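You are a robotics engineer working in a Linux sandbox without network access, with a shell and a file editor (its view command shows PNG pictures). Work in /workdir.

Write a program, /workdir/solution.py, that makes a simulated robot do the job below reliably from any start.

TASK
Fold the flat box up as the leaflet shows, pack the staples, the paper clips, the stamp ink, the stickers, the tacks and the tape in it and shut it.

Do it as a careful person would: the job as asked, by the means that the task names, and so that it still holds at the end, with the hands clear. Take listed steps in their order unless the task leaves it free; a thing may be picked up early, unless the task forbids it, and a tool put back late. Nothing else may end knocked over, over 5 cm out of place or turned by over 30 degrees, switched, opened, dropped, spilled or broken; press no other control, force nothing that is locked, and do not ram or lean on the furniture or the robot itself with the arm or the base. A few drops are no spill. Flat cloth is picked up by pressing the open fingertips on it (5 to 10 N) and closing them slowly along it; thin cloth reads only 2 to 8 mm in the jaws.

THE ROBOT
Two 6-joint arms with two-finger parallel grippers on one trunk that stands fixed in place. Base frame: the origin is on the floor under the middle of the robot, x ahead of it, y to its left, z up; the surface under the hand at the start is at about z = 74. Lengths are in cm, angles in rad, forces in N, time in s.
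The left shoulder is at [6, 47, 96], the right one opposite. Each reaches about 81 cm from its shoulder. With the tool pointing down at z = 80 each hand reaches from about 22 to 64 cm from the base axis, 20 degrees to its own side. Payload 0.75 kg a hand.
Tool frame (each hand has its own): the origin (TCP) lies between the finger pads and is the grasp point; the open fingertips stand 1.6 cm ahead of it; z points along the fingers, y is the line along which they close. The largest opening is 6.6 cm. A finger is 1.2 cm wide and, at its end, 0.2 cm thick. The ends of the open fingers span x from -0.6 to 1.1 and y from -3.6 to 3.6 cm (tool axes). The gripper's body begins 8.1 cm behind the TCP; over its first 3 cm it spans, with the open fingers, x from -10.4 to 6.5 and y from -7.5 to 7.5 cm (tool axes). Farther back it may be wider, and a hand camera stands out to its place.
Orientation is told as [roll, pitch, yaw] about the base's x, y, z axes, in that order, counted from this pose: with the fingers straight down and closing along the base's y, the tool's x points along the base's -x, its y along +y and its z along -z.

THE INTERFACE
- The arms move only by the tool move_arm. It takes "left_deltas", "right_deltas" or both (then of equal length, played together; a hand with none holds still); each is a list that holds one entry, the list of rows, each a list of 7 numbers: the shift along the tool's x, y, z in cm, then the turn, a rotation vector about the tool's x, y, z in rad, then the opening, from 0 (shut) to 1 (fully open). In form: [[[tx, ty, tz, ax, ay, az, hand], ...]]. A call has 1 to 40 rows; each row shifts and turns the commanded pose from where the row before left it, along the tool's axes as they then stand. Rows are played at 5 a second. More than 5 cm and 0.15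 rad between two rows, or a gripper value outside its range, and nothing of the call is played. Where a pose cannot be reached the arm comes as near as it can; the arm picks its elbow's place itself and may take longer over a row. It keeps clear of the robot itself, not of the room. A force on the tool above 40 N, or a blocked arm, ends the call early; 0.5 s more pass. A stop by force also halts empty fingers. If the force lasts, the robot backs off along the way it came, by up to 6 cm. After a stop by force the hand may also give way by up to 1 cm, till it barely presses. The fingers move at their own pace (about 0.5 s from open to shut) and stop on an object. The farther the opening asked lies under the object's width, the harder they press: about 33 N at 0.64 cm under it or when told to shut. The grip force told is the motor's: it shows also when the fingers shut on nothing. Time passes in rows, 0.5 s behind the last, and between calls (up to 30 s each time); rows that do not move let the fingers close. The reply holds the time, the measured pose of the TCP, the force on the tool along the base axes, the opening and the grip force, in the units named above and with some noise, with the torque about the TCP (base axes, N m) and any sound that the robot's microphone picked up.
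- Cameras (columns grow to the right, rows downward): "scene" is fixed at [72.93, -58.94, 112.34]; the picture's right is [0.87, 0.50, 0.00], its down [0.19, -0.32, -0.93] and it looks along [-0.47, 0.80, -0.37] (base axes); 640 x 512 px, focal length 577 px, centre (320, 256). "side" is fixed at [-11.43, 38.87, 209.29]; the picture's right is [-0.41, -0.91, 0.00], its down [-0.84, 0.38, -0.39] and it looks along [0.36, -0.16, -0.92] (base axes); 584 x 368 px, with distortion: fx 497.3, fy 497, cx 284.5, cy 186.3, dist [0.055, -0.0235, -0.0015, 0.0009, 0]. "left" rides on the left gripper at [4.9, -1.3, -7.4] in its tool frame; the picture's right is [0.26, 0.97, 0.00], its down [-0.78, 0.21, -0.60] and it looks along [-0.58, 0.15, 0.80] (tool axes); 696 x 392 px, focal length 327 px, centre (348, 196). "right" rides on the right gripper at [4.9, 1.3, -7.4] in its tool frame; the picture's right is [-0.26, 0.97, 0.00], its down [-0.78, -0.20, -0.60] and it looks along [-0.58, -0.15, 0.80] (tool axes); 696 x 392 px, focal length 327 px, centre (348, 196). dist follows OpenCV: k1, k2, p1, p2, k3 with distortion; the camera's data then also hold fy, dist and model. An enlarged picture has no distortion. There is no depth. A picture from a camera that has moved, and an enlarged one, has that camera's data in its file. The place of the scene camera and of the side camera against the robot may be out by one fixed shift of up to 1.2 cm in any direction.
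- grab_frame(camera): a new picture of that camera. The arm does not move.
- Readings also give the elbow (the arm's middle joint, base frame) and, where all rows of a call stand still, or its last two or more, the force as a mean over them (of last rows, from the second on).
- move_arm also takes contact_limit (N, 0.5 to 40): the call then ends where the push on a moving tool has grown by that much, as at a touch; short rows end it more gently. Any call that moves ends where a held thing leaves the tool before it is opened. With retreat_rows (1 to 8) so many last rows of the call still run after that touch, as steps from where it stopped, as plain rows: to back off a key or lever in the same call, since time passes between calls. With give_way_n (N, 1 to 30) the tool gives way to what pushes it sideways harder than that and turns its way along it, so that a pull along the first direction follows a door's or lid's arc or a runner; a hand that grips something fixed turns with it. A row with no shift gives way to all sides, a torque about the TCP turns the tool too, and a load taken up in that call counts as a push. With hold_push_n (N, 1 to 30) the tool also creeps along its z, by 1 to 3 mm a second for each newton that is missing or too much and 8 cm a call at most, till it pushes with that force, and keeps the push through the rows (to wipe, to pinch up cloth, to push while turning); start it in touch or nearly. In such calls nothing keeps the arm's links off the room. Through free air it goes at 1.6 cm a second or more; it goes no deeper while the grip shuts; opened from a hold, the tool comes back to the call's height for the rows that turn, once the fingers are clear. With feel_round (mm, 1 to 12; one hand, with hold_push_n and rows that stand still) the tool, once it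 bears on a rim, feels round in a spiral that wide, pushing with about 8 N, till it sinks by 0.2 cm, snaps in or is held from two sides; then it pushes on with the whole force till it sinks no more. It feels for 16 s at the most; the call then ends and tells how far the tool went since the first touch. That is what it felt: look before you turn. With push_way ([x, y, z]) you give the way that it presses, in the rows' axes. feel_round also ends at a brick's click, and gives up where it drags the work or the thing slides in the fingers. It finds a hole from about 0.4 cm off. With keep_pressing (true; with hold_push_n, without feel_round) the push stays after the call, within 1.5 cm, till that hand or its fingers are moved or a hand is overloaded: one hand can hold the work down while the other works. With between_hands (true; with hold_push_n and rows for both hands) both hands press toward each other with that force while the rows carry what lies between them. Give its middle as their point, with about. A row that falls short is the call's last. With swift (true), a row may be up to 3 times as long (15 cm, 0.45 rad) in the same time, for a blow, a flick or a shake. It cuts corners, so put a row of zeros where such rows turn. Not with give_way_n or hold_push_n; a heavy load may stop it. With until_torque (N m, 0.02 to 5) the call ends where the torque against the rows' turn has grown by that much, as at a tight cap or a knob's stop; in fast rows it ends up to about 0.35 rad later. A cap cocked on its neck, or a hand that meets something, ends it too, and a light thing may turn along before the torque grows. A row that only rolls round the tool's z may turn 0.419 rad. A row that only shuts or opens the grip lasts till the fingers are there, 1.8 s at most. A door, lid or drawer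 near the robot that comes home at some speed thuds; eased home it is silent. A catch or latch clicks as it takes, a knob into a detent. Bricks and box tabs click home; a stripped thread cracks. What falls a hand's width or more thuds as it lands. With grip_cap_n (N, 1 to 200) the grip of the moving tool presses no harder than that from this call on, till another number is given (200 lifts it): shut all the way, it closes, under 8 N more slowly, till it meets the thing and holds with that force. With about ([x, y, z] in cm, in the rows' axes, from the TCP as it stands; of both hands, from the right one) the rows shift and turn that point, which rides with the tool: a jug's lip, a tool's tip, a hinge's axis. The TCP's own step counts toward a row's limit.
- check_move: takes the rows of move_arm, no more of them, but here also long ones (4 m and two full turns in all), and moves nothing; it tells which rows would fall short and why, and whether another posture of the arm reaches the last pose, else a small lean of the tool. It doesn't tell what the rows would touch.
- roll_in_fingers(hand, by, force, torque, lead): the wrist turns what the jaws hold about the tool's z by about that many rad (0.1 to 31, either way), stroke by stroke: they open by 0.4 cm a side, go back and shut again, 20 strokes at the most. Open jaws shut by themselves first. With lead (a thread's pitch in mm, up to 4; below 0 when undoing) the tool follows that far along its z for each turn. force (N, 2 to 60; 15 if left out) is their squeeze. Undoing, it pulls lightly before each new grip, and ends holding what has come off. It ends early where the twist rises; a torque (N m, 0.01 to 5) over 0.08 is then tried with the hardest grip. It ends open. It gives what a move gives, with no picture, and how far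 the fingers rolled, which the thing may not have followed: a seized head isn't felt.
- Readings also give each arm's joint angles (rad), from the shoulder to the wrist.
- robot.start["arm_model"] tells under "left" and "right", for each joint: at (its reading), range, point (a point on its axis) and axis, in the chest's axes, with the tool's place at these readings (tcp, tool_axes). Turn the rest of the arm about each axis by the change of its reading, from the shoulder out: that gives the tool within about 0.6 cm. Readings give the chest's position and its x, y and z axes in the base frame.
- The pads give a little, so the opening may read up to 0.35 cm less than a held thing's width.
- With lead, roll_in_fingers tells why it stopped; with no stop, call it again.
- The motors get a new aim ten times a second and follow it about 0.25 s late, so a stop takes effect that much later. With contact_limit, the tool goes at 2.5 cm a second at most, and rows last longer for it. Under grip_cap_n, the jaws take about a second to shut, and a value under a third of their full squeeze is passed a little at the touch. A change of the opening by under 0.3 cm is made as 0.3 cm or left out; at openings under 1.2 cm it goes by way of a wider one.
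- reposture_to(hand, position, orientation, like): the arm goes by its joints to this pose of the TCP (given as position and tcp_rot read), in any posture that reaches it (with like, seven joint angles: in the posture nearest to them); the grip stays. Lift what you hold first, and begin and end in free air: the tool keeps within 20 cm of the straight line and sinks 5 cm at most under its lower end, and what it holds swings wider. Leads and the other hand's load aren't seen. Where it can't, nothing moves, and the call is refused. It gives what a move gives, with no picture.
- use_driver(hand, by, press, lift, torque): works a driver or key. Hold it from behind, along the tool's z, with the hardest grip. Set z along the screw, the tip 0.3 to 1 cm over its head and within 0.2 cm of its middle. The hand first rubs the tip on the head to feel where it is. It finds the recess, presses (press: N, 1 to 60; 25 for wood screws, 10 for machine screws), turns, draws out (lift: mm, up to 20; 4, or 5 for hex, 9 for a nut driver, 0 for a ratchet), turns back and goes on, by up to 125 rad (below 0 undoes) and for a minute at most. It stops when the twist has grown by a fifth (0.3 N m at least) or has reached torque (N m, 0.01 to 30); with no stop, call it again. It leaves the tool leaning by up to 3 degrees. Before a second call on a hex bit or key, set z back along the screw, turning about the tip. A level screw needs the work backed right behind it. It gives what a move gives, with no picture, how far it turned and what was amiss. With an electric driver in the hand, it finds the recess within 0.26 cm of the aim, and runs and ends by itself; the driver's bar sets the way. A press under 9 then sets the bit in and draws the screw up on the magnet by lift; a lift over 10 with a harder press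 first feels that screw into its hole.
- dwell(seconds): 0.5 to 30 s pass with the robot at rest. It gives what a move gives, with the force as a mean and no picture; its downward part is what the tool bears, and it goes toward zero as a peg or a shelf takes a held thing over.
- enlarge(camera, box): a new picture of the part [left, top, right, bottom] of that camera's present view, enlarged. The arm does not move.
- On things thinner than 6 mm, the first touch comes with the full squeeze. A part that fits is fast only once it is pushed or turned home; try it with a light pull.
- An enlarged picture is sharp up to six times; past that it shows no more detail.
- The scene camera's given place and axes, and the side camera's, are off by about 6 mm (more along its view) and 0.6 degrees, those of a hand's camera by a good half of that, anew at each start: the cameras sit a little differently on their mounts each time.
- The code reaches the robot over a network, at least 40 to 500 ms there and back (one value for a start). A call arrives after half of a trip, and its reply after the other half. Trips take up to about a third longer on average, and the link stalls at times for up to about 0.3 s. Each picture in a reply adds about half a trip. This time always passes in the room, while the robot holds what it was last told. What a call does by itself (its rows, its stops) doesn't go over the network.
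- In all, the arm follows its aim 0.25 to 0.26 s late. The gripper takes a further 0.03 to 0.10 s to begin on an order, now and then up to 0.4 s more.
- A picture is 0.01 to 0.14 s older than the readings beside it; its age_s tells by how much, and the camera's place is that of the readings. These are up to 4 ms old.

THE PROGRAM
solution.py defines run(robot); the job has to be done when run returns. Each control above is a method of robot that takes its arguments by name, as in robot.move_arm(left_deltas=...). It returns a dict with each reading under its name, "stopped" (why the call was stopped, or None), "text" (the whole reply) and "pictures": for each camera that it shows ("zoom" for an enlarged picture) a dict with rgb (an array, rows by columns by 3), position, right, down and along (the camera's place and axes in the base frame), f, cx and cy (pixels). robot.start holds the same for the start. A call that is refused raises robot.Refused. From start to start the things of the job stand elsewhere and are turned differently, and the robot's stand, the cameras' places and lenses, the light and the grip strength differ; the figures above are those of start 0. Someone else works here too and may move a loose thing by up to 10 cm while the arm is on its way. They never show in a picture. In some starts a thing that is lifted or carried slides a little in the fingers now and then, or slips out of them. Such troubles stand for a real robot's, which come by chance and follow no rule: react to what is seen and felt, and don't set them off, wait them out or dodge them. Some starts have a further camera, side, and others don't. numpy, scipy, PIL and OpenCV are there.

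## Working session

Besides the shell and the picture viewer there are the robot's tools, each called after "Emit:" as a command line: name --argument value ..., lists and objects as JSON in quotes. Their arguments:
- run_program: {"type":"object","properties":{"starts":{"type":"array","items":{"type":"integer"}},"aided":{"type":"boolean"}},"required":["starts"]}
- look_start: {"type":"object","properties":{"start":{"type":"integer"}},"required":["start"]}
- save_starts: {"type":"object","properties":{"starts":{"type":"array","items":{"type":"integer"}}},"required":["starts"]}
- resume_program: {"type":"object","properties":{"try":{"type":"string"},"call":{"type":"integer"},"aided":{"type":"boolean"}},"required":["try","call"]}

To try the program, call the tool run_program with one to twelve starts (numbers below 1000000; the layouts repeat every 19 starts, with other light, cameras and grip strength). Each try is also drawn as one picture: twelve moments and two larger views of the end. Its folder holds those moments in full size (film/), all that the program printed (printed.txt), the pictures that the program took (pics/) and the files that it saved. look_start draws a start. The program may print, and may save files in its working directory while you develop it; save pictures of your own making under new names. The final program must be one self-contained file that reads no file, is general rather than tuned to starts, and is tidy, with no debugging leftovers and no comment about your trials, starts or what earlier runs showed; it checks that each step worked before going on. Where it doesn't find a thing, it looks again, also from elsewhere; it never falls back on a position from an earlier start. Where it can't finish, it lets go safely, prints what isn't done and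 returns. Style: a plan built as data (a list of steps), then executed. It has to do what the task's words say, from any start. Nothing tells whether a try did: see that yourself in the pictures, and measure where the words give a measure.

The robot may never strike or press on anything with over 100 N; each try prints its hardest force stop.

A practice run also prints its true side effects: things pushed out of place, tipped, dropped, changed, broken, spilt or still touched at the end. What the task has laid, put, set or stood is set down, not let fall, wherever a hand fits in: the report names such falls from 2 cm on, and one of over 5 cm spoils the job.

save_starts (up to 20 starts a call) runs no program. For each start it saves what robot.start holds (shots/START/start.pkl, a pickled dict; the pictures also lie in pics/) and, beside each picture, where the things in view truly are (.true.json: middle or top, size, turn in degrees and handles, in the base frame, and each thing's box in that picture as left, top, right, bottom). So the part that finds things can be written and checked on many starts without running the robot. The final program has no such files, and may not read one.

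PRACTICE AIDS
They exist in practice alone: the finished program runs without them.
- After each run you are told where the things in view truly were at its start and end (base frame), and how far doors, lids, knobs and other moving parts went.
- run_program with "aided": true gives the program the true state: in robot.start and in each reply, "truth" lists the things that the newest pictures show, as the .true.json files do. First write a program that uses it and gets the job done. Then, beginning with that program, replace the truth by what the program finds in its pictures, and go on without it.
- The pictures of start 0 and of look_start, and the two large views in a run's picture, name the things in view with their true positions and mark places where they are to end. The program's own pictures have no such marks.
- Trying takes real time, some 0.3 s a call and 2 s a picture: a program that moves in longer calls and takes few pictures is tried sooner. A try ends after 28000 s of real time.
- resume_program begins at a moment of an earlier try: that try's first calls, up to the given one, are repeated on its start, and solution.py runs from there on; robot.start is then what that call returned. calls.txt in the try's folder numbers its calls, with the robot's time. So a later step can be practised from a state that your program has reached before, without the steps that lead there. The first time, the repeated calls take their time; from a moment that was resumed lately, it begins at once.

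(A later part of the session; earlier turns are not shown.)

```bash
cd /workdir && cat src/30* src/40* src/45* src/50*
```

```text
# ---------------------------------------------------------------- pictures

GRID = np.dstack(np.meshgrid(np.arange(-10.0, 100.0), np.arange(-80.0, 100.0), [TABLE], indexing="ij"))


def ramp(values, low, high):
    return np.clip((values - low) / (high - low), 0, 1)


class View:
    """A picture, its colours told against the white of the table, and the camera that took it."""

    def __init__(self, picture, white=None):
        self.point = np.array(picture["position"], float)
        u, _, v = np.linalg.svd(np.column_stack([picture[k] for k in ("right", "down", "along")]))
        self.axes = u @ v
        self.focal, self.centre = picture["f"], np.array([picture["cx"], picture["cy"]], float) - 0.5
        smooth = cv2.GaussianBlur(np.asarray(picture["rgb"], np.float32), (0, 0), 0.8)
        self.size = np.array(smooth.shape[1::-1])
        self.white = self.palest(smooth) if white is None else white
        self.colour = smooth / self.white
        self.light = self.colour.mean(2)
        self.warmth = (self.colour[..., 0] - self.colour[..., 2]) / (3 * self.light + 0.03)
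        warm = ramp(self.warmth, 0.065, 0.1) * ramp(self.light, 0.25, 0.35) * (self.warmth < 0.25)
        # 1 where a pixel shows card, -1 where it shows something pale, 0 where it is too dark or too gaudy to tell.
        self.card = warm - ramp(-self.warmth, -0.065, -0.03) * ramp(self.light, 0.45, 0.55)

    @staticmethod
    def palest(image):
        pixels = image[::3, ::3].reshape(-1, 3)
        total = pixels.sum(1)
        bright = pixels[total > 0.75 * np.percentile(total, 95)]
        warmth = (bright[:, 0] - bright[:, 2]) / bright.sum(1)
        return np.median(bright[warmth < np.percentile(warmth, 30) + 0.04], 0)

    def project(self, points, camera=None):
        point, axes = camera or (self.point, self.axes)
        local = (points - point) @ axes
        return local[..., :2] / np.maximum(local[..., 2:], 0.5) * self.focal + self.centre

    def ahead(self, points, camera=None):
        point, axes = camera or (self.point, self.axes)
        return (points - point) @ axes[:, 2] > 1.5

    def sample(self, image, pixels):
        return cv2.remap(image, np.float32(pixels), None, cv2.INTER_LINEAR)

    def read_at(self, image, points):
        """What a picture shows at a sheet of points in the room."""
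        return self.sample(image, np.where(self.ahead(points)[..., None], self.project(points), -9))

    def on_plane(self, pixels, height):
        rays = np.c_[(pixels - self.centre) / self.focal, np.ones(len(pixels))] @ self.axes.T
        return self.point + rays * (height - self.point[2]) / np.minimum(rays[:, 2:], -0.01)

    def cover(self, shapes, camera=None, shrink=1):
        """The pixels that convex shapes cover, in a picture shrunk so many times."""
        mask = np.zeros(self.size[::-1] // shrink, np.uint8)
        for shape in shapes:
            shape = shape[self.ahead(shape, camera)]
            if len(shape) > 2:
                pixels = np.int32(((self.project(shape, camera) + 0.5) / shrink - 0.5) * 8)
                cv2.fillConvexPoly(mask, cv2.convexHull(pixels), 1, shift=3)
        return mask


def best_fit(evidence, shapes, yaws, allowed=True):
    """Where on the table's grid, and how turned, flat shapes cover the most of the evidence and border on the least."""
    best = (-np.inf,)
    for yaw in yaws:
        inside = np.zeros((91, 91), np.uint8)
        for shape in shapes:
            corners = np.array(shape) @ rot(Z, yaw)[:2, :2].T + 45
            cv2.fillPoly(inside, [np.int32(corners[:, ::-1] * 16)], 1, shift=4)
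        pattern = 2.0 * inside - cv2.dilate(inside, np.ones((9, 9), np.uint8))
        score = cv2.filter2D(evidence, -1, pattern / np.abs(pattern).sum(), borderType=cv2.BORDER_CONSTANT) * allowed
        cell = np.unravel_index(score.argmax(), score.shape)
        best = max(best, (score[cell], *GRID[cell][:2], yaw))
    return best


# ---------------------------------------------------------------- the box

# The box's own axes: x across it (to its right side), y from the front wall to the lid, z up,
# from the middle of its underside. Each panel: its parent, a point and the way of its crease, its outline.
CARD = 0.3


def mirrored(half):
    return half + [(-x, y) for x, y in half[::-1]]


PANELS = {
    "base": (None, None, None, mirrored([(10.15, -8.65), (10.15, 8.65)])),
    "front wall": ("base", (0, -8.65), (-1, 0), mirrored([(10.3, -14.05), (10.3, -8.65)])),
    "wall top": ("front wall", (0, -14.05), (-1, 0), mirrored([(9.9, -14.65), (9.9, -14.05)])),
    "inner wall": ("wall top", (0, -14.65), (-1, 0),
                   mirrored([(3.8, -19.8), (4.0, -20.1), (7.2, -20.1), (7.4, -19.8), (9.6, -19.8), (9.9, -14.65)])),
    "back wall": ("base", (0, 8.65), (1, 0), mirrored([(10.2, 8.65), (10.2, 14.05)])),
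    "lid": ("back wall", (0, 14.05), (1, 0), mirrored([(9.8, 14.05), (9.8, 30.45)])),
    "lid flap": ("lid", (0, 30.45), (1, 0), mirrored([(9.25, 30.45), (8.1, 34.95)])),
}
SIDE = [(10.15, -8.4), (15.5, -8.4), (15.5, 8.4), (10.15, 8.4)]
EAR = [(10.45, 8.4), (15.3, 8.4), (15.3, 12.4), (14.35, 14.36), (10.45, 14.36)]
WING = [(9.8, 14.7), (10.6, 14.9), (11.6, 15.5), (12.5, 16.5), (13.5, 18), (14.25, 19.65), (14.25, 28), (9.8, 29.75)]
for hand, s in HANDED.items():
    PANELS[f"{hand} side"] = ("base", (s * 10.15, 0), (0, -s), [(s * x, y) for x, y in SIDE][::s])
    PANELS[f"{hand} lid wing"] = ("lid", (s * 9.7, 0), (0, -s), [(s * x, y) for x, y in WING][::s])
    for end, t in (("front", -1), ("back", 1)):
        PANELS[f"{hand} {end} ear"] = (f"{hand} side", (0, t * 8.25), (t, 0), [(s * x, t * y) for x, y in EAR][::s * t])
CREASES = list(PANELS)[1:]
LEAST_BEND = np.array([-60 if name.endswith("ear") else 0 for name in CREASES])


def trace(corners, step=0.7):
    """Points round a panel, corners included, and the way that its edge runs at each."""
    points, ways = [], []
    for a, b in zip(corners, np.roll(corners, -1, 0)):
        count = int(np.linalg.norm(b - a) / step) + 1
        points += [a + share * (b - a) for share in np.arange(count) / count]
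        ways += [unit(b - a)] * count
    return np.array(points), np.array(ways)


TRACES = [trace(np.c_[panel[3], np.zeros(len(panel[3]))]) for panel in PANELS.values()]
EDGE, EDGE_WAY = (np.concatenate(part) for part in zip(*TRACES))
OWNER = np.concatenate([[index] * len(points) for index, (points, _) in enumerate(TRACES)])
CUTS = np.flatnonzero(np.diff(OWNER)) + 1


class Box:
    """Where the box stands and how far each crease is bent."""

    views = ()  # The pictures that have shown it so, since it was last touched.

    def __init__(self, x, y, z, yaw, bends=(0.0,) * len(CREASES)):
        self.origin, self.yaw, self.bend = np.array([x, y, z], float), yaw, dict(zip(CREASES, bends))

    @property
    def axes(self):
        return rot(Z, self.yaw)

    @property
    def state(self):
        return np.array([*self.origin[:2], self.yaw, *self.bend.values()])

    def in_state(self, state):
        return Box(*state[:2], self.origin[2], state[2], state[3:])

    def take_state(self, state):
        self.origin[:2], self.yaw, self.bend = state[:2], state[2], dict(zip(CREASES, state[3:]))

    def at(self, *point):
        return self.origin + np.squeeze(np.array(point, float)) @ self.axes.T

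    def place(self, pose):
        """A pose in the box's axes, told in the robot's."""
        return (self.at(pose[0]), self.axes @ pose[1], *pose[2:])

    def edges(self):
        """The points round all panels as they now stand, the ways of their edges, and their panels' normals."""
        frames = {"base": (self.axes, self.origin + Z * CARD / 2)}
        for name, angle in self.bend.items():
            parent, point, way, _ = PANELS[name]
            (axes, origin), point, turn = frames[parent], np.array([*point, 0]), spin(np.radians(angle) * np.array([*way, 0]))
            frames[name] = axes @ turn, origin + axes @ (point - turn @ point)
        axes, origins = (np.array(part)[OWNER] for part in zip(*frames.values()))
        return np.einsum("nij,nj->ni", axes, EDGE) + origins, np.einsum("nij,nj->ni", axes, EDGE_WAY), axes[:, :, 2]

    def panels(self):
        return np.split(self.edges()[0], CUTS)

    def slopes(self):
        """How the points round the panels move with each number of the state."""
        points = self.edges()[0]
        return np.stack([self.in_state(self.state + step).edges()[0] - points for step in np.eye(len(self.state)) * 0.01], 1) * 100

    @property
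    def above(self):
        """A height at which the hand passes over the box."""
        return max(self.edges()[0][:, 2].max() + 4.5, self.origin[2] + 9)


# ---------------------------------------------------------------- finding the box in pictures

def skyline(view, edges, camera=None):
    """The points of the box that stand out against the background: their numbers, places, pixels and outward normals."""
    points, ways, normals = edges
    eye = (camera or (view.point, view.axes))[0]
    points = points + normals * np.sign(((eye - points) * normals).sum(1))[:, None] * CARD / 2
    mask, pixels = view.cover(np.split(points, CUTS), camera), view.project(points, camera)
    along = view.project(points + 0.05 * ways, camera) - pixels
    across = along[:, ::-1] * [1, -1] / (np.linalg.norm(along, axis=1)[:, None] + 1e-9)
    gaps = np.array([1.5, 3, 6, 9])[:, None, None] * across
    one, other = (view.sample(mask, pixels + k * gaps) for k in (1, -1))
    outward = 1.0 * (other[:2].all(0) & ~one.any(0)) - (one[:2].all(0) & ~other.any(0))
    inside = np.all((pixels > 10) & (pixels < view.size - 10), 1) & view.ahead(points, camera)
    kept = np.flatnonzero((outward != 0) & inside)
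    return kept, points[kept], pixels[kept], (across * outward[:, None])[kept]


def card_ends(view, pixels, normals, reach):
    """For pixels near the card's edge: whether it is found within reach along each normal, and how far out."""
    steps = np.arange(-reach - 4, reach + 4.01, 0.5)
    line = pixels[:, None] + steps[:, None] * normals[:, None]
    warmth, card = view.sample(view.warmth, line), view.sample(view.card, line)
    drop = (warmth[:, 4:-12] - warmth[:, 12:-4]) * (card[:, :-16] > 0.3) * (card[:, 16:] < -0.3)
    best, rows = drop.argmax(1), np.arange(len(pixels))
    near = best[:, None] + 7 + np.arange(-4, 5)
    weight = np.clip((warmth[:, :-2] - warmth[:, 2:])[rows[:, None], near], 0, None) ** 2 + 1e-12
    return drop[rows, best] > 0.05, (steps[near + 1] * weight).sum(1) / weight.sum(1)


def spot_blank(view, near=None):
    """The flat blank as one picture shows it, and how well it fits."""
    yaws = range(-60, 61, 4) if near is None else near.yaw + np.arange(-12, 13, 3)
    allowed = np.linalg.norm(GRID - (SHOULDER["left"] if near is None else near.origin), axis=2) < (70 if near is None else 14)
    fit, x, y, yaw = best_fit(view.read_at(view.card, GRID), [panel[3] for panel in PANELS.values()], yaws, allowed)
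    return Box(x, y, TABLE, yaw), fit


def lock_on_blank(view, box):
    """Matches the blank's rim in a hand camera's picture whose place is known only roughly."""
    change, edges = np.zeros(6), box.edges()

    def camera(x):
        return view.point + x[:3], spin(x[3:]) @ view.axes

    def misfit(x):
        return np.r_[((view.project(points, camera(x)) - pixels) * normals).sum(1), x[:3] * 0.5, x[3:] * 5]

    for reach in (30, 20, 12, 6, 4):
        _, points, pixels, normals = skyline(view, edges, camera(change))
        if len(points) < 10:
            return np.zeros((0, 3)), np.zeros((0, 2)), np.zeros((0, 2))
        found, out = card_ends(view, pixels, normals, reach)
        points, pixels, normals = points[found], (pixels + out[:, None] * normals)[found], normals[found]
        change = least_squares(misfit, change, loss="cauchy", f_scale=max(0.5, reach / 6)).x
    good = np.abs(misfit(change)[:-6]) < 0.8
    return (points[good] - box.origin) @ box.axes, pixels[good], normals[good]


def calibrate(rig, box, matches):
    """Finds both arms' joint offsets and camera mounts, and the blank's place, from matched rims; tells each picture's misfit."""
    arms = (rig.left, rig.right)
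    start = np.r_[rig.left.offset, rig.left.mount, rig.right.offset, rig.right.mount, box.origin, box.yaw]
    spread = np.tile(np.r_[0.02, 0.015, 0.015, 0.05, 0.05, 0.05, [0.25] * 3, [0.006] * 3], 2)

    def gaps(x):
        blank, own = Box(*x[24:]), dict(zip(arms, x[:24].reshape(2, 2, 6)))
        return [((view.project(blank.origin + rim @ blank.axes.T, view.arm.camera(view.joints, *own[view.arm])) - pixels) * normals).sum(1)
                for view, (rim, pixels, normals) in matches]

    x = least_squares(lambda x: np.r_[np.concatenate(gaps(x)) * 0.3, x[:24] / spread, (x[26] - TABLE) * 5], start,
                      loss="soft_l1", x_scale=np.r_[spread, 1, 1, 1, 1]).x
    for arm, (offset, mount) in zip(arms, x[:24].reshape(2, 2, 6)):
        arm.goal, arm.offset, arm.mount = arm.goal + offset - arm.offset, offset, mount
    box.origin, box.yaw = x[24:27], x[27]
    return np.array([np.mean(np.abs(own)) for own in gaps(x)])


def rough_state(box, views, spread, wide):
    """The state in which the box covers the most card and the least table, near its last one or, if wide, farther off."""
    halves, before = [cv2.resize(view.card, view.size // 2, interpolation=cv2.INTER_AREA) for view in views], box.state

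    def score(state):
        panels = box.in_state(state).panels()
        covered = sum(half[view.cover(panels, shrink=2) > 0].sum() for view, half in zip(views, halves))
        return covered - np.sum(((state - before)[:3] * [2, 2, 1]) ** 2) - 0.5 * np.abs(state - before)[3:].sum()

    def rebent(state):
        for group in [np.flatnonzero(spread > 20), *[[slot] for slot in range(3, len(before)) if wide]]:
            angles = list(product(*[range(LEAST_BEND[slot - 3], 120, 10 if len(group) < 3 else 20) for slot in group]))
            trials = np.tile(state, (len(angles), 1))
            trials[:, group] = angles
            state = max([state, *trials], key=score)
        return state

    def best(starts, steps, finest):
        return max((climb(score, start, steps, finest) for start in starts), key=lambda found: found[1])[0]

    still = np.zeros(len(CREASES))
    moved = best([before, *[before + np.r_[x, y, 0, still] for x, y in product((-7, 7), repeat=2) if wide]], np.r_[2, 2, 4, still], 0.25)
    return best([rebent(before), rebent(moved)], np.r_[1, 1, 2, 8 * ((spread[3:] > 6) | wide)], 0.2)


def edge_slopes(view, points, normals, slopes, camera=None):
    """How far each point moves along its normal in the picture with each number of the box's state."""
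    moved = view.project(points[:, None] + 0.01 * slopes, camera) - view.project(points, camera)[:, None]
    return np.einsum("nkp,np->nk", moved, normals) * 100


def refine_state(box, views, state, spread):
    """Draws the box's edges onto the card's; tells the state, how well it is known, and which share of the edges fit."""
    start = state
    for reach in (9, 6, 4, 3, 3):
        guess = box.in_state(state)
        edges, slopes = guess.edges(), guess.slopes()
        known, pull, agreed, denied = np.diag(spread ** -2.0), (start - state) / spread ** 2, 0, 0
        for view in views:
            kept, points, pixels, normals = skyline(view, edges)
            if len(kept):
                found, out = card_ends(view, pixels, normals, reach)
                slope, weight = edge_slopes(view, points, normals, slopes[kept]), found * EDGE_WEIGHT / (1 + (out * 2.5 / reach) ** 2)
                known, pull = known + slope.T * weight @ slope, pull + slope.T @ (weight * out)
                inner, outer = view.sample(view.card, pixels + np.array([-4, 4])[:, None, None] * normals)
                agreed, denied = agreed + found.sum(), denied + np.sum(~found & ((inner < -0.5) | (outer > 0.5)))
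        state = state + np.linalg.solve(known, pull)
    return np.r_[state[:3], np.maximum(state[3:], LEAST_BEND)], known, agreed / (agreed + denied + 5)


EDGE_WEIGHT = 0.05


# ---------------------------------------------------------------- looking round

SLANTS = list(product(range(-120, 121, 30), (-15, 5, 25), (-25, 0, 25)))
OVERLOOKS = {"left": [(27, 30, 109, 18), (34, 14, 106, 10), (34, 48, 108, 10)],
             "right": [(28, -14, 109, 18), (34, -20, 106, 0), (34, -36, 108, 10), (28, -2, 104, 10)]}


def stations(arm, targets, distances, floor, slants=SLANTS):
    """The postures above a height from which the hand's camera sees one of the targets over the fingers."""
    (place, turned), found = arm.bracket, []
    for target, far, (yaw, pitch, roll) in product(targets, distances, slants):
        axes = rot(Z, yaw) @ rot(Y, pitch) @ rot(X, roll) @ DOWN
        pose = target - far * axes @ turned @ unit([0, -0.25, 1]) - axes @ place, axes
        q = (postures(arm.side, *pose) or [None])[0]
        if within_limits(q, 0.15) and q[4] > 0.35 and hull(pose)[:, 2].min() > floor and arm.rig.room.clearance(hull(pose)).min() > 1.5:
            found.append(q)
    return found


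def look_from(arm, q, floor):
    """A picture from a posture, or from as near to it as the arm gets."""
    with suppress(Trouble):
        arm.travel(q, floor, SPAN)
    return arm.picture()


def overlook(arm, x, y, z, pitch):
    return look_from(arm, postures(arm.side, np.array([x, y, z], float), rot(Y, pitch) @ DOWN)[0], z - 12)


def lookouts(arm, box, count):
    """Postures, as unlike as can be, from which the hand's camera sees much of the flat blank's rim."""
    edges, found = box.edges(), []
    for q in stations(arm, [box.at(0, y, 0) for y in (-12, -3, 8, 20)], (24, 31, 38), box.above):
        camera = arm.camera(q - arm.offset)
        rim = skyline(arm.lens, edges, camera)[1]
        found.append((np.sum(np.linalg.norm(rim[arm.unhidden(q, rim)] - camera[0], axis=1) ** -0.5), q, camera[1]))
    found = sorted(found, key=lambda item: -item[0])[:max(len(found) // 2, count)]
    chosen = found[:1]
    while found and len(chosen) < count:
        chosen.append(max(found, key=lambda item: min(np.linalg.norm(item[2] - other[2]) + np.linalg.norm(item[1][:3] - other[1][:3])
                                                      for other in chosen)))
    tour, left = [arm.goal], [item[1] for item in chosen]
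    while left:
        tour.append(left.pop(int(np.argmin([np.abs(q - tour[-1]).max() for q in left]))))
    return tour[1:]


def leaning_board(x, y, yaw, lean):
    return np.array([x, y, TABLE]), rot(Z, yaw) @ rot(Y, lean)


def find_leaflet(box, views):
    """The leaning plane beyond the blank on which the views agree about the leaflet's brown drawings, or None."""
    brown = [view.card * (1 - cv2.dilate(view.cover(box.panels()), np.ones((11, 11), np.uint8))) for view in views]

    def votes(plane, step):
        foot, axes = leaning_board(plane[0], box.origin[1], *plane[1:])
        along, up = np.meshgrid(np.arange(-20, 35, step), np.arange(1, 28, step))
        points = foot + np.dstack([0 * up, along, up]) @ axes.T
        seen = np.array([view.read_at(image, points) for view, image in zip(views, brown)])
        return np.clip(np.clip(seen, 0, 1).sum(0) - 1 + 2 * np.clip(seen, -1, 0).sum(0), 0, None) * step ** 2, along

    def score(plane, step=0.5):
        return votes(plane, step)[0].sum() * (1 - ((plane[2] - 30) / 40) ** 2)

    planes = product(box.edges()[0][:, 0].max() + np.arange(-4, 25, 1.5), (-12, -6, 0, 6, 12), (20, 30, 40))
    start = np.array(max(planes, key=lambda plane: score(plane, 1.5)))
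    ways = np.array([[1, 0, 0], [0.4, 3, 0], [-1, 0, 4]])
    found, best = climb(lambda shares: score(start + shares @ ways), np.zeros(3), np.ones(3), 0.1)
    if best < 60:
        return None
    plane = start + found @ ways
    (weight, along), (foot, axes) = votes(plane, 0.5), leaning_board(plane[0], box.origin[1], *plane[1:])
    return foot + axes[:, 1] * np.percentile(along[weight > 0.1], [2, 98]).mean(), axes


def find_tray(views):
    """The middle and the axes of the dark tray under the coloured goods, or None."""
    dark, gaudy = [], []
    for view in views:
        hue, strength, value = cv2.split(cv2.cvtColor(view.colour, cv2.COLOR_RGB2HSV))
        free = view.arm.unhidden(view.joints + view.arm.offset, GRID.reshape(-1, 3)).reshape(GRID.shape[:2])
        bright = np.float32((strength > 0.35) & (value > 0.3) & ((hue > 100) | (hue < 12)))
        gaudy.append(view.read_at(bright, GRID + Z * 2) * free)
        dark.append(view.read_at(np.where(view.card > 0.5, -1, 1 - 2 * ramp(view.light, 0.5, 0.6)) * (view.light > 0.22), GRID + Z) * free)
    evidence = np.sum(dark, 0) / np.maximum(np.abs(dark).sum(0), 1)
    allowed = cv2.blur(np.max(gaudy, 0), (19, 19)) * 19 ** 2 > 12
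    fit, x, y, yaw = best_fit(evidence, [TRAY_HALF * [(1, 1), (-1, 1), (-1, -1), (1, -1)]], range(0, 180, 3), allowed)
    log('tray',round(fit,2),x,y,yaw)
    return (np.array([x, y, TABLE]), rot(Z, yaw)) if fit > 0.5 else None


def inspect(arm, box, panels, worked=()):
    """Looks at the box until it is known where these panels are; the worked creases may have any angle."""
    loose = [name for name in CREASES if name.endswith("ear") and PANELS[name][0] in worked]
    spread = np.array([3, 3, 6] + [40 if name in worked else 12 if name in loose else 5 if abs(box.bend[name]) > 8 else 1 for name in CREASES], float)
    watched = np.isin(OWNER, [list(PANELS).index(name) for name in panels])
    views, state = list(box.views), box.state
    known = refine_state(box, views, state, spread)[1]
    for turn in range(6):
        guess = box.in_state(state)
        edges, slopes = guess.edges(), guess.slopes()
        moment = np.einsum("nki,nli->kl", slopes[watched], slopes[watched]) / watched.sum()

        def doubt(known):
            return np.trace(np.linalg.solve(known, moment)) ** 0.5

        def cost(q):
            camera = arm.camera(q - arm.offset)
            kept, points, _, normals = skyline(arm.lens, edges, camera)
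            slope = edge_slopes(arm.lens, points, normals, slopes[kept], camera)[arm.unhidden(q, points)]
            away = np.abs(q - arm.goal).max()
            return np.log(doubt(known + slope.T @ slope * EDGE_WEIGHT)) + 0.25 * away + 5 * (len(views) + turn > 0 and away < 0.3)

        if turn == 0 and not worked and doubt(known) < 0.18:
            return
        target, height = edges[0][watched].mean(0), max(guess.above, box.above)
        nearest = max(22 if turn < 2 else 31, height - target[2] + 10)
        places = stations(arm, [target, (target + guess.at(0, 6, 2)) / 2], nearest + np.array([0, 7, 14]), height)
        if not places:
            break
        views.append(look_from(arm, min(sorted(places, key=lambda q: np.abs(q - arm.goal).max())[:200], key=cost), height))
        found, known, fit = refine_state(box, views, rough_state(box, views, spread, False), spread)
        wide=bool(fit<0.86) #dev
        if fit < 0.86:
            other = refine_state(box, views, rough_state(box, views, spread, True), spread)
            found, known, fit = other if other[2] > fit + 0.03 else (found, known, fit)
        surprise = np.max(np.abs(found - box.state) / np.r_[2.5, 2.5, 5, [15] * len(CREASES)])
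        log(f'[{fit:.2f} {doubt(known):.2f}]' if fit<0.88 or turn>2 else '.',end='')
        if fit < 0.8:
            views, known = views[-1:] if len(views) > 1 else views, np.diag(spread ** -2)
        elif fit > 0.89 - 0.015 * turn and doubt(known) < 0.13 + 0.035 * turn and (len(views) > 1 or surprise < 1):
            box.take_state(found)
            box.views = views[-3:]
            return
        else:
            state = found
    box.views = ()
    raise Trouble("the box is not seen clearly")
```

```bash
cd /workdir && cat src/60* src/70*
```

```text
# ---------------------------------------------------------------- folding flaps

def rest_after(angle):
    """Where a crease springs back to after it has been bent so far."""
    return 0.59 * angle


class Flap:
    """A flap that rises from a panel lying on the table, and one place along its crease to work at."""

    def __init__(self, box, crease, out, width, sense=1):
        self.box, self.width, self.sense, self.press = box, width, sense, 16
        self.hinge, self.out = np.array([*crease, 0.0]), np.array([*out, 0.0])
        self.in_line = unit((box.at(self.hinge) - SHOULDER["left"]) * [1, 1, 0]) @ box.axes @ self.out > cos(22)

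    def edge(self, angle, short=0.0):
        """How far out and how high the flap's underside is at its free edge."""
        along, off = self.width - short, CARD / 2
        return np.array([along * cos(angle) + off * sin(angle), off + along * sin(angle) - off * cos(angle)])

    def hand(self, place, lean, across=0.0, opening=None):
        """The pose with the fingers' end at (out, height), leaning over the parent panel; across > 0 means the inner finger."""
        axes = self.box.axes @ rot(np.cross(self.out, Z), lean) @ frame(-Z, -self.sense * self.out)
        point = self.box.at(self.hinge + place[0] * self.out + place[1] * Z)
        way = unit((by_tip(point, axes, self.sense * across)[0] - SHOULDER["left"]) * [1, 1, 0])
        if self.in_line:
            aside = -np.degrees(np.arctan(np.cross(way, Z) @ axes[:, 2] / (np.cross(way, Z) @ axes[:, 0])))
            axes, point = axes @ rot(Y, aside), point + Z * 0.5 * abs(sin(aside))
        pose = by_tip(point, axes, self.sense * across)
        return pose if opening is None else (*pose, opening)

    def finger(self, arm, which):
        """How far out and how high the inner (1) or the outer (-1) finger's end is."""
        point, axes = arm.pose()
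        end = point + axes @ [TIP_X, which * self.sense * arm.reading("opening") / 2, TIP_Z] - self.box.at(self.hinge)
        return np.array([end @ self.box.axes @ self.out, end[2]])

    def key_poses(self, angle):
        """The poses that a stroke passes through, as far as room and reach go."""
        start = self.edge(angle)[0] + 0.5 - SPAN / 2 if angle else self.width - 2.8
        return [self.hand((start, 7), 0), self.hand((start, CARD / 2), -2), self.hand((-1.5, CARD), 49, 2.0, 4.0)]

    def straddle(self, arm, angle, doubt):
        """Comes down astride the flap and pins its parent; a raised flap is first drawn in by its edge. Tells where the pin is."""
        reach, height = self.edge(angle)
        wide = SPAN if angle else min(SPAN, reach + 1.3)
        beside = reach - 0.1 * height if angle else reach + (wide - reach) * 0.4
        if angle:
            arm.move(*[self.hand((reach + doubt + 0.3, z), -2, -SPAN / 2, SPAN) for z in (height + 1, 1.0)], grip_cap_n=200)
            self.hinge -= self.out * doubt
        pin = np.array([beside - wide, CARD])
        arm.move(self.hand(pin + [0, 0.6], -2, wide / 2, wide), step=1.5 if angle else 2.5, grip_cap_n=200)
        arm.settle()
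        for _ in range(3):
            arm.push = (-Z * self.press, self.sense * wide / 4)
            arm.move(self.hand(pin, -2.3, wide / 2), step=0.3)
            lack = 25 - arm.reading("contact_force")[2]
            self.press = np.clip(self.press + 0.8 * lack, 3, 24)
            if abs(lack) < 5:
                break
        log(tell(f'press {self.press:.0f}', arm, self), end=' ')
        return np.array([pin[0], np.clip(self.finger(arm, 1)[1], 0, 0.6)])


def lever(arm, flap, angle, doubt, lean=49):
    """One finger holds the parent panel down while the other levers the flap up by its edge; tells how far, or None."""
    pin = flap.straddle(arm, angle, doubt)
    reach, height = flap.edge(angle)
    least = reach - 1.2
    arm.grip(least, grip_cap_n=8 if angle else 10)
    gap, reached = arm.reading("opening"), None
    if gap > least + 0.5:
        flap.hinge += flap.out * (flap.finger(arm, -1)[0] - reach + 0.1 * height + 0.1)
        log(tell('shut', arm, flap), end=' ')
        pin[0] = flap.finger(arm, 1)[0]
        arm.push = (-Z * (flap.press + 2) - flap.box.axes @ flap.out * (0 if angle else 7), flap.sense * gap / 2)
        shares = np.r_[0, np.linspace(0, 1, 15)[1:] ** 1.3]
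        arm.move(*[flap.hand(pin, share * (lean + 2.5) - 2.5, gap / 2 - 0.3 * share) for share in shares], turn=0.147)
        arm.hold(2.5)
        gap, moved = arm.reading("opening"), flap.finger(arm, 1)[0] - pin[0]
        if not angle:
            flap.hinge += flap.out * moved
        else:
            pin[0] += moved
        if gap > least + 0.3 or angle:
            reached = lean + np.degrees(np.arccos(np.clip((gap + 0.5 + pin[0] * cos(lean)) / flap.width, 0, 0.9)) if angle else np.arcsin(-pin[0] * sin(lean) / flap.width))
        log(tell(f'tilt {reached and round(reached)}', arm, flap))
        arm.push, eased = Arm.push, min(gap + 1.0, SPAN)
        arm.move(flap.hand(pin, lean, gap / 2, gap), flap.hand(pin + [0, 0.3], lean, eased / 2, eased), turn=0.147, grip_cap_n=200)
    arm.push = Arm.push
    arm.move(flap.hand(pin + [1.0, 2.5], 20 if reached else 0, SPAN / 2, SPAN), turn=0.147, grip_cap_n=200)
    return reached


def fold(arm, flap, angle, doubt, to, hold=6):
    """One finger holds the parent panel down while the other folds a raised flap over and lets it come back; tells how far."""
    pin, height = flap.straddle(arm, angle, doubt), flap.edge(angle)[1]

    def between(a):
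        edge, face = flap.edge(a) - pin, flap.edge(a, 1.6) - pin
        early = np.degrees(np.arctan2(edge[1], edge[0]) - np.arcsin(min(height * (1 - (a - angle) / 150) / np.linalg.norm(edge), 1)))
        lean = np.clip(np.degrees(np.arctan2(face[1], face[0])), 0, 50)
        lean = np.clip(early, 0, lean) if a < 115 else lean
        across, up = np.array([cos(lean), sin(lean)]), np.array([-sin(lean), cos(lean)])
        points = np.array([flap.edge(a, short) - pin for short in np.linspace(0, flap.width, 40)])
        points = points[points @ up > -0.05]
        gap = min(np.max(points @ across - 0.1 * points @ up) - 0.2, SPAN)
        return flap.hand(pin, lean, gap / 2, gap), edge @ across

    arc = []
    for a in np.linspace(angle, to, int((to - angle) / 9) + 2)[1:]:
        pose, room = between(a)
        if room < 0.35:
            break
        arc.append(pose)
        reached = a
    arm.push = (-Z * (flap.press + 3), flap.sense * 2.0)
    arm.move(*arc, turn=0.147, step=1.0)
    log(tell(f'over {reached:.0f}', arm, flap), end=' ')
    arm.hold(hold)
    log(tell('held', arm, flap), end=' ')
    arm.push = (-Z * min(flap.press, 12), flap.sense * 2.0)
    arm.move(*[between(a)[0] for a in np.linspace(reached, rest_after(reached) - 8, 6)[1:]], turn=0.147, step=1.0)
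    log(tell('back', arm, flap))
    arm.push = Arm.push
    arm.move(flap.hand((flap.edge(rest_after(reached))[0] - 0.8, 3), 5, 0, SPAN), flap.hand((0, 7), 0), turn=0.147)
    return reached


def ear_path(box, s, t, sense, to=154):
    """The poses that pinch an ear of a raised side (s: left -1, right 1; t: front -1, back 1) and turn it in."""
    hand = "left" if s < 0 else "right"
    begin = box.bend[f"{hand} {'front' if t < 0 else 'back'} ear"]
    turning = [on_ear(box, s, t, sense, a, 80) for a in begin + (to - begin) * np.linspace(0, 1, 29)[1:] ** 0.6]
    return [on_ear(box, s, t, sense, begin, min(box.bend[f"{hand} side"], 92)), *turning]


def on_ear(box, s, t, sense, angle, side):
    tilt = rot(Y, s * (90 - side))
    point = [s * 10.15, 0, CARD / 2] + tilt @ [-s * 4.3 * sin(angle), t * (8.25 + 4.3 * cos(angle)), 3.55]
    return (*box.place(by_tip(point, tilt @ rot(Z, s * t * angle) @ frame(-Z, sense * X))), 0)


def pinch(arm, pose, opening):
    """Goes to a pose with the fingers open and shuts them on the card."""
    arm.move((*pose[:2], opening))
    arm.grip(0, grip_cap_n=200)
    if arm.reading("opening") < 0.1:
        arm.grip(opening)
        raise Trouble(f"the {arm.side} hand missed the card")


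def hold_down(arm, pose, force):
    """Presses the open fingers on the card and leaves them there."""
    arm.move(backed(pose, 0.7))
    arm.push = (-Z * force, 0.0)
    arm.move(pose, step=0.3)


def on_floor(box, u, v, across):
    return (*box.place(by_tip((u, v, CARD), frame(-Z, across))), SPAN)


# ---------------------------------------------------------------- the double front wall

# The front wall's angle, the inner wall's angle to it, and how far from its crease the finger bears on it.
ROLL = ((12, 38, 4.0), (30, 48, 3.4), (50, 55, 2.6), (68, 60, 1.9), (82, 66, 1.6), (85, 84, 1.8), (85, 104, 2.3), (85, 124, 2.8), (86, 142, 3.0))


def on_inner_wall(wall, bend, radius):
    """How far out and how high a spot on the inner wall's outer face is."""
    top, way = wall + bend / 2, wall + bend
    return np.array([5.4 * cos(wall) + 0.6 * cos(top) + radius * cos(way) + CARD / 2 * sin(way),
                     CARD / 2 + 5.4 * sin(wall) + 0.6 * sin(top) + radius * sin(way) - CARD / 2 * cos(way)])


def roll_path(box, u=-6.0, lean=40):
    """The poses in which a leaning hand takes up the front wall as it stands, rolls the inner wall over the ears and leaves it."""
    wall = Flap(box, (u, -8.65), (0, -1), 5.4, -1)
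    wall.in_line, begin = False, (min(box.bend["front wall"], 70), min(box.bend["wall top"] + box.bend["inner wall"], 90))

    def bearing(state, away=0.0):
        place = on_inner_wall(*state)
        gap = ((0.9 if state[0] < 87 else 0.6) - place[0]) / cos(lean) if state[0] > 75 else max(0.0, min(state[0] - 30, 40) / 10)
        return wall.hand(place + away, -lean, gap / 2, gap)

    if sum(begin) < 55:
        edge = on_inner_wall(*begin, 5.15)[0]
        path = [wall.hand(place, -lean, 0, 0) for place in ((edge + 1.5, 2.0), (edge + 1.2, 0.45), (edge - 0.5, 0.45))]
    else:
        path = [bearing((*begin, 3.5), away) for away in ((4, 1), 0)]
    states = [(max(a, begin[0]), max(b, begin[1]), radius) for a, b, radius in ROLL]
    place = on_inner_wall(*states[-1])
    return path + [bearing(state) for state in states] + [wall.hand(place + away, -lean, 2.5, 5.5) for away in ((0.3, 0.6), (4, 6))]


def astride_front(box, u, v, z, gap, lean=0):
    return (*box.place(by_tip((u, v, z), rot(X, -lean) @ frame(-Z, Y))), gap)


def seat_tabs(arm, box, u, lean):
    """Pinches the double wall at its foot and rocks it, so that the inner finger drags the tabs down into their slots."""
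    upright = astride_front(box, u, -8.35, 0.8, 0)
    arm.move(upright[:2], step=1.5)
    arm.settle()
    pinch(arm, upright, arm.opening)
    say('low',arm,box) #dev
    arm.move(astride_front(box, u, -8.35, 0.8, 0, lean), turn=0.05)
    arm.hold(2)
    say('lean',arm,box) #dev
    arm.move(upright, turn=0.08)


# ---------------------------------------------------------------- the lid

def on_lid(wall, bend, along, depth=0.0):
    """Where a spot is (y, z) that lies so far along the lid from its crease and so far off its middle plane, inwards."""
    way = wall + bend
    return np.array([8.65 + 5.4 * cos(wall) + along * cos(way) - depth * sin(way),
                     CARD / 2 + 5.4 * sin(wall) + along * sin(way) + depth * cos(way)])


def behind_lid(box, wall, bend, lean, sense, u=2.0, short=2.5):
    """The pose of a shut hand that carries the lid from behind: by its edge at first, then on its face."""
    way = max(90 - lean, wall + bend)
    place = on_lid(wall, bend, 16.5, -CARD / 2) - short * np.array([cos(way), sin(way)]) + 0.6 * np.array([cos(lean), -sin(lean)]) * sin(way)
    return (*box.place(by_tip((u, place[0], max(place[1], 0.8)), rot(X, -lean) @ frame(-Z, sense * X))), 0)


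def on_wing(box, s, lift, sense):
    """The pose that pinches a wing's far end while the lid is lifted so far."""
    tilt, hinge = rot(X, lift), np.array([0, 8.65, CARD / 2])
    inward = rot(Y, -s * 7)
    point = hinge + tilt @ ([s * 9.7, 25.0 - 8.65, 0] + inward @ [0, 0, 2.4])
    return (*box.place(by_tip(point, tilt @ inward @ rot(X, -20) @ frame(-Z, sense * X))), 0)


def on_side(box, s, v, lean, sense):
    """The pose that pinches a raised side."""
    return (*box.place(by_tip((s * 10.2, v, 3.7), rot(X, lean) @ frame(-Z, sense * X))), 0)


def from_front(box, place, sense):
    """The pose of a shut hand that leans out of the lid's way, its end at (y, z)."""
    return (*box.place(by_tip((0, *place), rot(X, 48) @ frame(-Z, sense * Y))), 0)


def on_flap(lid, bend):
    """A spot (y, z) on the outside of the lid's flap."""
    way = 90 + lid + bend
    return on_lid(90, lid, 16.4) + 3.0 * np.array([cos(way), sin(way)]) + 0.3 * np.array([sin(way), -cos(way)])


def astride_lid(box, wall, bend, sense):
    """The pose of an open hand with one finger on the lid and the other behind the back wall."""
    lean, place = np.interp(wall + bend, (65, 140), (50, 35)), on_lid(wall, bend, 5.5, -CARD / 2)
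    place[0] = max(place[0], 3.6)
    return (*box.place(by_tip((0, *place), rot(X, -lean) @ frame(-Z, sense * Y), -sense * SPAN / 2)), SPAN)


# ---------------------------------------------------------------- the goods

# Length, width and height; the span of hues; the place in the box.
GOODS = {
    "staples": ((5.0, 2.8, 1.8), (115, 170), (5.6, -2.9)),
    "paper clips": ((5.4, 3.6, 2.0), (205, 236), (-5.4, -2.5)),
    "stamp ink": ((5.6, 2.6, 2.6), (245, 285), (0.0, 3.3)),
    "stickers": ((4.0, 4.0, 1.8), (42, 60), (5.8, 2.6)),
    "tacks": ((4.2, 3.2, 2.0), (-20, 14), (-5.9, 3.0)),
    "tape": ((4.2, 4.2, 1.8), (33, 42), (0.2, -2.2)),
}


class Good:
    """One of the goods as it was seen: the middle of its foot, its yaw, and its size as it lies."""

    def __init__(self, name, place, yaw, size):
        self.name, self.place, self.yaw, self.size = name, np.array(place, float), yaw, np.array(size)

    def corners(self):
        turns = np.arange(0, 360, 22.5)
        plan = np.c_[cos(turns), sin(turns)] if self.name == "tape" else np.array([(1, 1), (-1, 1), (-1, -1), (1, -1)])
        return self.place + np.array([(*corner, z) for corner in plan / 2 for z in (0, 1)]) * self.size @ rot(Z, self.yaw).T

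    def clearance(self, points):
        local = np.abs((points - self.place) @ rot(Z, self.yaw)) - self.size * [0.5, 0.5, 1]
        return local.max(-1)

    def inside(self, box):
        """Whether it lies in the box, clear of where the lid's wings and flap will come."""
        return bool(np.all(np.abs((self.corners() - box.origin) @ box.axes) < [9.4, 7.6, 5.0]))


def floor_at(room, box, point):
    local = (point - box.origin) @ box.axes
    return TABLE + (TRAY_FLOOR if room.off_tray(point) < 0 else CARD if abs(local[0]) < 10 and -9 < local[1] < 31 else 0)


def spot_good(room, box, view, name):
    """One of the goods as a picture shows it and how well its shape fits; None where it does not show."""
    size, (low, high), _ = GOODS[name]
    hue, strength, value = cv2.split(cv2.cvtColor(view.colour, cv2.COLOR_RGB2HSV))
    hue, slack = (hue + 40) % 360 - 40, 5 * (30 < low < 60)
    painted = np.uint8((hue > low - slack) & (hue < high + slack) & (strength > 0.3) & (value > 0.22))
    if slack:
        painted &= (cv2.dilate(view.cover(box.panels()), np.ones((7, 7), np.uint8)) == 0) | (view.warmth > 0.24)
    painted = cv2.morphologyEx(painted, cv2.MORPH_OPEN, np.ones((2, 2), np.uint8))
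    reach = int(0.7 * view.focal / (view.point[2] - TABLE)) * 2 + 1
    count, labels = cv2.connectedComponents(cv2.dilate(painted, cv2.getStructuringElement(cv2.MORPH_ELLIPSE, (reach, reach))))
    found = []
    for label in range(1, count):
        rows, columns = np.nonzero((labels == label) & (painted > 0))
        outline = cv2.convexHull(np.int32(np.c_[columns, rows]))
        ground = view.on_plane(outline[:, 0], TABLE + 1.4)
        middle = (ground.min(0) + ground.max(0)) / 2
        if 6 < cv2.contourArea(np.float32(ground[:, :2])) < 60 and room.support(middle) > -10 and low < np.median(hue[rows, columns]) < high:
            found.append(fit_good(view, name, size, outline, [*middle[:2], floor_at(room, box, middle)]))
    return max(found, key=lambda item: item[1], default=None)


def fit_good(view, name, size, outline, place):
    """Lays a thing's shape over an outline in a picture: upright if that fits, else on the face that fits best."""
    outline = np.float32(outline)

    def overlap(pose, lying):
        shape = cv2.convexHull(np.float32(view.project(Good(name, [*pose[:2], place[2]], pose[2], lying).corners())))
        common = cv2.intersectConvexConvex(shape, outline)[0]
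        return common / (cv2.contourArea(shape) + cv2.contourArea(outline) - common)

    faces = [size] if name == "tape" else [size, (size[0], size[2], size[1]), (size[1], size[2], size[0])]
    fits = [(*climb(lambda pose: overlap(pose, lying), [*place[:2], yaw], [0.5, 0.5, 15], 0.1), lying)
            for lying in faces for yaw in (0, 45, 90, 135)]
    pose, fit, lying = max(fits, key=lambda item: item[1] + 0.06 * (item[2] is size))
    return Good(name, [*pose[:2], place[2]], pose[2], lying), fit


def grasp(place, yaw, lean, opening):
    """The pose that holds a thing standing at a place, leaning along it."""
    axes = rot(Z, yaw) @ rot(Y, lean) @ DOWN
    return (*by_tip(place + Z * (0.5 + 0.7 * abs(sin(lean))) + 0.4 * abs(sin(lean)) * axes[:, 2] * [1, 1, 0], axes), opening)


def takings(rig, arm, good, others, leans, turns=(0, 180)):
    """The ways in which an arm can take a thing, the best first: (worth, pose, turn, lean, width)."""
    found = []
    for turn, lean in product(range(0, 360, 45) if good.name == "tape" else turns, leans):
        width = good.size[1 if turn % 180 == 0 else 0]
        for spare in (2.4, 1.4):
            pose = grasp(good.place, good.yaw + turn, lean, min(width + spare, SPAN))
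            hand = hull(pose)
            free = min([other.clearance(hand).min() for other in others] + [rig.room.clearance(hand, False).min(), 1])
            reach = leeway(arm.side, *pose[:2])
            if free > -0.3 and reach > 0 and arm.posture_for([backed(pose, 6), pose]) is not None:
                found.append((min(reach, 3) + 4 * free + spare - abs(lean) / 12 - width + good.size[1] - arm.effort([pose]) / 2, pose, turn, lean, width))
    return sorted(found, key=lambda item: -item[0])


def free_slot(box, good, others):
    """The place in the box nearest to a thing's own at which it and the fingers are clear of what is in there."""
    wanted, half = np.array(GOODS[good.name][2]), good.size[:2] / 2
    around = np.array(list(product((-1, -0.5, 0, 0.5, 1), repeat=2)))
    outline = np.r_[np.c_[around * (half + 0.1), np.ones(25)], [(0, k * (half[1] + 0.9), 1) for k in (1, -1)]]
    slots = [slot for slot in wanted + np.array(list(product(np.arange(-12, 12.1, 0.5), np.arange(-7, 7.1, 0.5))))
             if np.all(np.abs(slot - [0, 0.2]) + half < [8.4, 5.2])]
    slots.sort(key=lambda slot: np.linalg.norm(slot - wanted))
    return box.at(*next((slot for slot in slots if all(other.clearance(box.at(outline + [*slot, 0])).min() > 0 for other in others)), wanted), CARD)


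def packing(rig, box, good, others):
    """The poses in which the left hand takes a thing and sets it in the box, and its width; None if it is out of reach."""
    slot = free_slot(box, good, others)
    square = good.size[0] == good.size[1]
    for worth, pose, _, lean, width in takings(rig, rig.left, good, others, (0, 10, -10, 20, -20), range(0, 360, 90 if square else 180)):
        putting = rig.left.easiest([[grasp(slot, box.yaw + turn, lean, width)] for turn in (0, 180)])
        if rig.left.posture_for([backed(putting[0], 9), *putting]) is not None:
            return pose, putting[0], width
    return None


def handing(rig, box, good, others):
    """The poses in which the right hand brings a thing within the left one's reach, and its width."""
    room = rig.room
    spots = np.array([(x, y, TABLE) for x in np.arange(20, 50, 1.5) for y in np.arange(-16, 26, 1.5)])
    off = room.off_tray(spots)
    spots[off < 0, 2] += TRAY_FLOOR
    edges = box.edges()[0]
    free = np.minimum.reduce([np.abs(off) - 3.6, room.support(spots) - 1, np.linalg.norm(spots[:, None, :2] - edges[:, :2], axis=2).min(1) - 7,
                              np.abs((spots - box.origin) @ box.axes)[:, :2].max(1) - 15, *[other.clearance(spots) - 4 for other in others]])
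    spots, free = spots[free > 0], free[free > 0]

    def margin(side, yaw, lean):
        pose = grasp(np.zeros(3), yaw, lean, SPAN)
        return np.minimum(leeway(side, spots + pose[0], pose[1]), room.clearance(spots[:, None] + hull(pose), False).min(1))

    found = []
    for worth, pose, turn, lean, width in takings(rig, rig.right, good, others, (0, 15, -15, 30, -30, 45, -45), (0, 90, 180, 270)):
        for yaw in range(0, 360, 45):
            left = np.max([margin("left", yaw - turn + k, tilt) - abs(tilt) / 15 for k in (0, 180) for tilt in (0, 20, -20)], 0)
            least = np.minimum(left, margin("right", yaw, lean))
            score = worth + 2 * np.minimum(least, 3) + np.minimum(free, 1.5) - 20 * (least < 0.3)
            if len(spots):
                found.append((score.max(), pose, grasp(spots[score.argmax()], yaw, lean, width), width))
    for _, pose, putting, width in sorted(found, key=lambda item: -item[0]):
        if rig.right.posture_for([backed(putting, 6), putting]) is not None:
            return pose, putting, width
    raise Trouble("neither hand can bring the thing to the box")


def take(arm, pose, width):
    arm.move(pose, step=1.5)
    arm.grip(0, grip_cap_n=20)
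    if abs(arm.reading("opening") + 0.1 - width) > 0.45:
        arm.grip(pose[2])
        raise Trouble("the thing is not between the fingers as it was seen")
    arm.carrying = True
    arm.rise(pose[0][2] + 3)


def put(arm, pose, width, floor):
    arm.begin([pose], None, floor)
    arm.move((pose[0] + Z, pose[1]))
    if arm.reading("opening") < width - 0.8:
        raise Trouble("the thing has slipped out of the fingers")
    arm.settle()
    arm.move(pose[:2], step=0.4)
    arm.carrying = False
    arm.grip(width + 0.9)
    arm.move(backed(pose[:2], 4))
```

```bash
cd /workdir && cat src/75* src/90*
```

```text
# ---------------------------------------------------------------- where the box has to stand

def carried(box, places, points):
    """Points that go with the box, for each of many places (x, y, yaw) of it; and the turns."""
    turns = Rotation.from_euler("z", places[:, 2:] - box.yaw, degrees=True).as_matrix()
    origins = np.c_[places[:, :2], np.full(len(places), box.origin[2])]
    return (np.asarray(points) - box.origin) @ turns.transpose(0, 2, 1) + origins[:, None], turns


def footing(room, box, places):
    """By how much the box, standing at each place, stays clear of other things and on the table."""
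    base = carried(box, places, box.at(np.c_[PANELS["base"][3], np.zeros(4)]))[0]
    return np.minimum(room.clearance(carried(box, places, box.edges()[0][::3])[0]).min(1), room.support(base).min(1) + 2)


def elbow_room(room, box, needs, places):
    """By how much the hands, with the box at each place, stay within reach and clear of other things on their best paths."""
    def margin(side, path):
        points, turns = carried(box, places, [pose[0] for pose in path])
        reach = leeway(side, points, turns[:, None] @ np.array([pose[1] for pose in path]))
        borne = np.where(points[..., 2] < TABLE + 2.5, room.support(points) + 3, np.inf)
        hands = carried(box, places, np.concatenate([hull(pose) for pose in path]))[0]
        return np.minimum(np.minimum(reach, borne).min(1), room.clearance(hands).min(1))

    return np.min([np.full(len(places), 9.0)] + [np.max([margin(side, path) for path in paths], 0) for side, paths in needs], 0)


def workable(rig, needs):
    return all(any(rig.arms[side].posture_for(path) is not None for path in paths) for side, paths in needs)


def rate_places(room, box, steps, places):
    """The places that will do for the first step, and that step's margin at each; those that also suit the next steps come first."""
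    room_left = elbow_room(room, box, steps[0].needs(box), places)
    places, room_left = places[room_left > -1], room_left[room_left > -1]
    if len(places):
        room_left = np.minimum(room_left, 1.5 * footing(room, box, places))
    worth = 4 * np.minimum(room_left, 1.5) + np.minimum(room_left, 4) - np.linalg.norm((places - box.state[:3]) * [0.1, 0.1, 0.05], axis=1)
    lasting = room_left.copy()
    for step in steps[1:]:
        still = lasting > 0
        if still.any():
            lasting[still] = np.minimum(lasting[still], elbow_room(room, box, step.needs(box), places[still]))
            worth += 0.4 * np.clip(lasting, 0, 2.5)
    order = np.argsort(-worth)
    order = order[room_left[order] > -1]
    return places[order], room_left[order]


def best_places(room, box, steps):
    rough = np.array(list(product(np.arange(22, 60, 1.0), np.arange(0, 50, 2.0), np.arange(-28, 29, 4.0))))
    places = rate_places(room, box, steps, rough[np.abs(rough - box.state[:3]).max(1) < 32])[0]
    if not len(places):
        return places, np.zeros(0)
    fine = np.array(list(product(np.arange(-0.75, 1, 0.25), (-1, 0, 1), (-2, -1, 0, 1, 2))))
    return rate_places(room, box, steps, np.r_[np.concatenate([place + fine for place in places[:3]]), places[3:300:3]])


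def slide_path(rig, box, place):
    """The poses in which the left hand slides the box to a place, by a raised side or by pressing on its floor; None if it cannot."""
    places = np.linspace(box.state[:3], place, 5)
    clear = footing(rig.room, box, places)
    if clear.min() < min(clear[0], clear[-1], 0.5) - 0.4:
        return None
    sides = [s for hand, s in HANDED.items() if box.bend[f"{hand} side"] > 70]
    pinches = [on_side(box, s, v, 0, sense) for s in sides for v in (3, -3) for sense in (1, -1)]
    presses = [on_floor(box, u, v, across) for u, v in ((0, 5), (5, 5), (-5, 5), (0, 14), (5, 0), (-5, 14)) for across in (X, -X, Y, -Y)
               if len(sides) < 2 or v > 9]
    for holds in (pinches, presses):
        paths = [[Box(x, y, box.origin[2], yaw).place(((pose[0] - box.origin) @ box.axes, box.axes.T @ pose[1], pose[2])) for x, y, yaw in places]
                 for pose in holds if elbow_room(rig.room, box, [("left", [[pose]])], places).min() > 0.5]
        efforts = [rig.left.effort(path) + 0.15 * np.linalg.norm(path[0][0] - box.at(0, 6, 0)) for path in paths]
        if paths and min(efforts) < np.inf:
            return paths[int(np.argmin(efforts))]
    return None


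def slide(arm, box, path):
    pressing = path[0][2] > 0
    arm.begin(path, SPAN if pressing else 4.5, box.above)
    if pressing:
        hold_down(arm, path[0], 12)
    else:
        pinch(arm, path[0], 4.5)
    start = arm.pose()
    arm.move(*path[1:], step=1.5, turn=0.05)
    for _ in range(2):
        (point, axes), (aim, aimed) = arm.pose(), forward(arm.side, arm.goal)
        with suppress(Trouble):
            arm.move((aim + (path[-1][0] - point) * [1, 1, 0], spin(Z * turn_of(path[-1][1] @ axes.T)) @ aimed))
    point, axes = arm.pose()
    turn = np.degrees(turn_of(axes @ start[1].T)[2])
    box.take_state(np.r_[(point + rot(Z, turn) @ (box.origin - start[0]))[:2], box.yaw + turn, box.state[3:]])
    arm.push = Arm.push
    arm.move((point + Z * pressing, axes))
    if not pressing:
        arm.grip(3.0)
    arm.rise(box.above)


def better_place(rig, box, steps):
    """The path that slides the box to where the first of some steps needs it; None if it may stay."""
    needs = steps[0].needs(box)
    here = elbow_room(rig.room, box, needs, box.state[None, :3])[0] if workable(rig, needs) else -np.inf
    if here > 0.8:
        return None
    for place, margin in list(zip(*best_places(rig.room, box, steps)))[:150]:
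        if margin > max(here + 0.4, -0.6) and workable(rig, steps[0].needs(box.in_state(np.r_[place, box.state[3:]]))):
            path = slide_path(rig, box, place)
            if path:
                log(f'\n  slide {box.state[:3]} -> {place} margin {here:.1f} -> {margin:.1f}')
                return path
    if here < -0.6:
        raise Trouble("there is no room for the hands")
    return None


# ---------------------------------------------------------------- the plan

def make_plan():
    left_side = Raise("left side")
    return [
        FindBlank(),
        FindSurroundings(),
        Raise("right side"),
        MakeWay("right lid wing", left_side),
        left_side,
        TurnEar("left", "front"),
        TurnEar("left", "back"),
        TurnEar("right", "back"),
        TurnEar("right", "front"),
        Raise("inner wall"),
        RollFrontWall(),
        ClickTabs(),
        Raise("left lid wing"),
        Raise("right lid wing"),
        Raise("lid flap"),
        *[Pack(good) for good in GOODS],
        Raise("left lid wing"),
        Raise("right lid wing"),
        StandLid(),
        ShutLid(),
    ]


def carry_out(job, steps):
    """Tries the first of the steps until it is seen to be done; tells what stands in its way, or None."""
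    step, slides, trouble = steps[0], 0, "it did not come about"
    while True:
        try:
            step.look(job)
            report(job,step) #dev
            if step.done(job):
                return None
            if step.tried >= step.tries:
                return trouble
            move = slides < 3 and step.needs(job.box) and better_place(job.rig, job.box, steps)
            if job.box:
                job.box.views = ()
            if move:
                slides += 1
                job.right.park(job.above)
                slide(job.left, job.box, move)
                continue
            step.touched = True
            step.attempt(job)
        except (Trouble, job.rig.robot.Refused) as error:
            trouble = str(error)
            log('\n  !! TROUBLE',trouble) #dev
            job.let_go()
            if step.tried >= step.tries:
                return trouble
        step.tried, slides = step.tried + 1, 0


def run(robot):
    job, plan = Job(robot), make_plan()
    for index, step in enumerate(plan):
        trouble = carry_out(job, plan[index:])
        if trouble:
            print(f"Could not {step.name}: {trouble}. Not done: {'; '.join(later.name for later in plan[index:])}.")
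            break
    else:
        print("The box is folded, packed and shut.")
    job.let_go()
```

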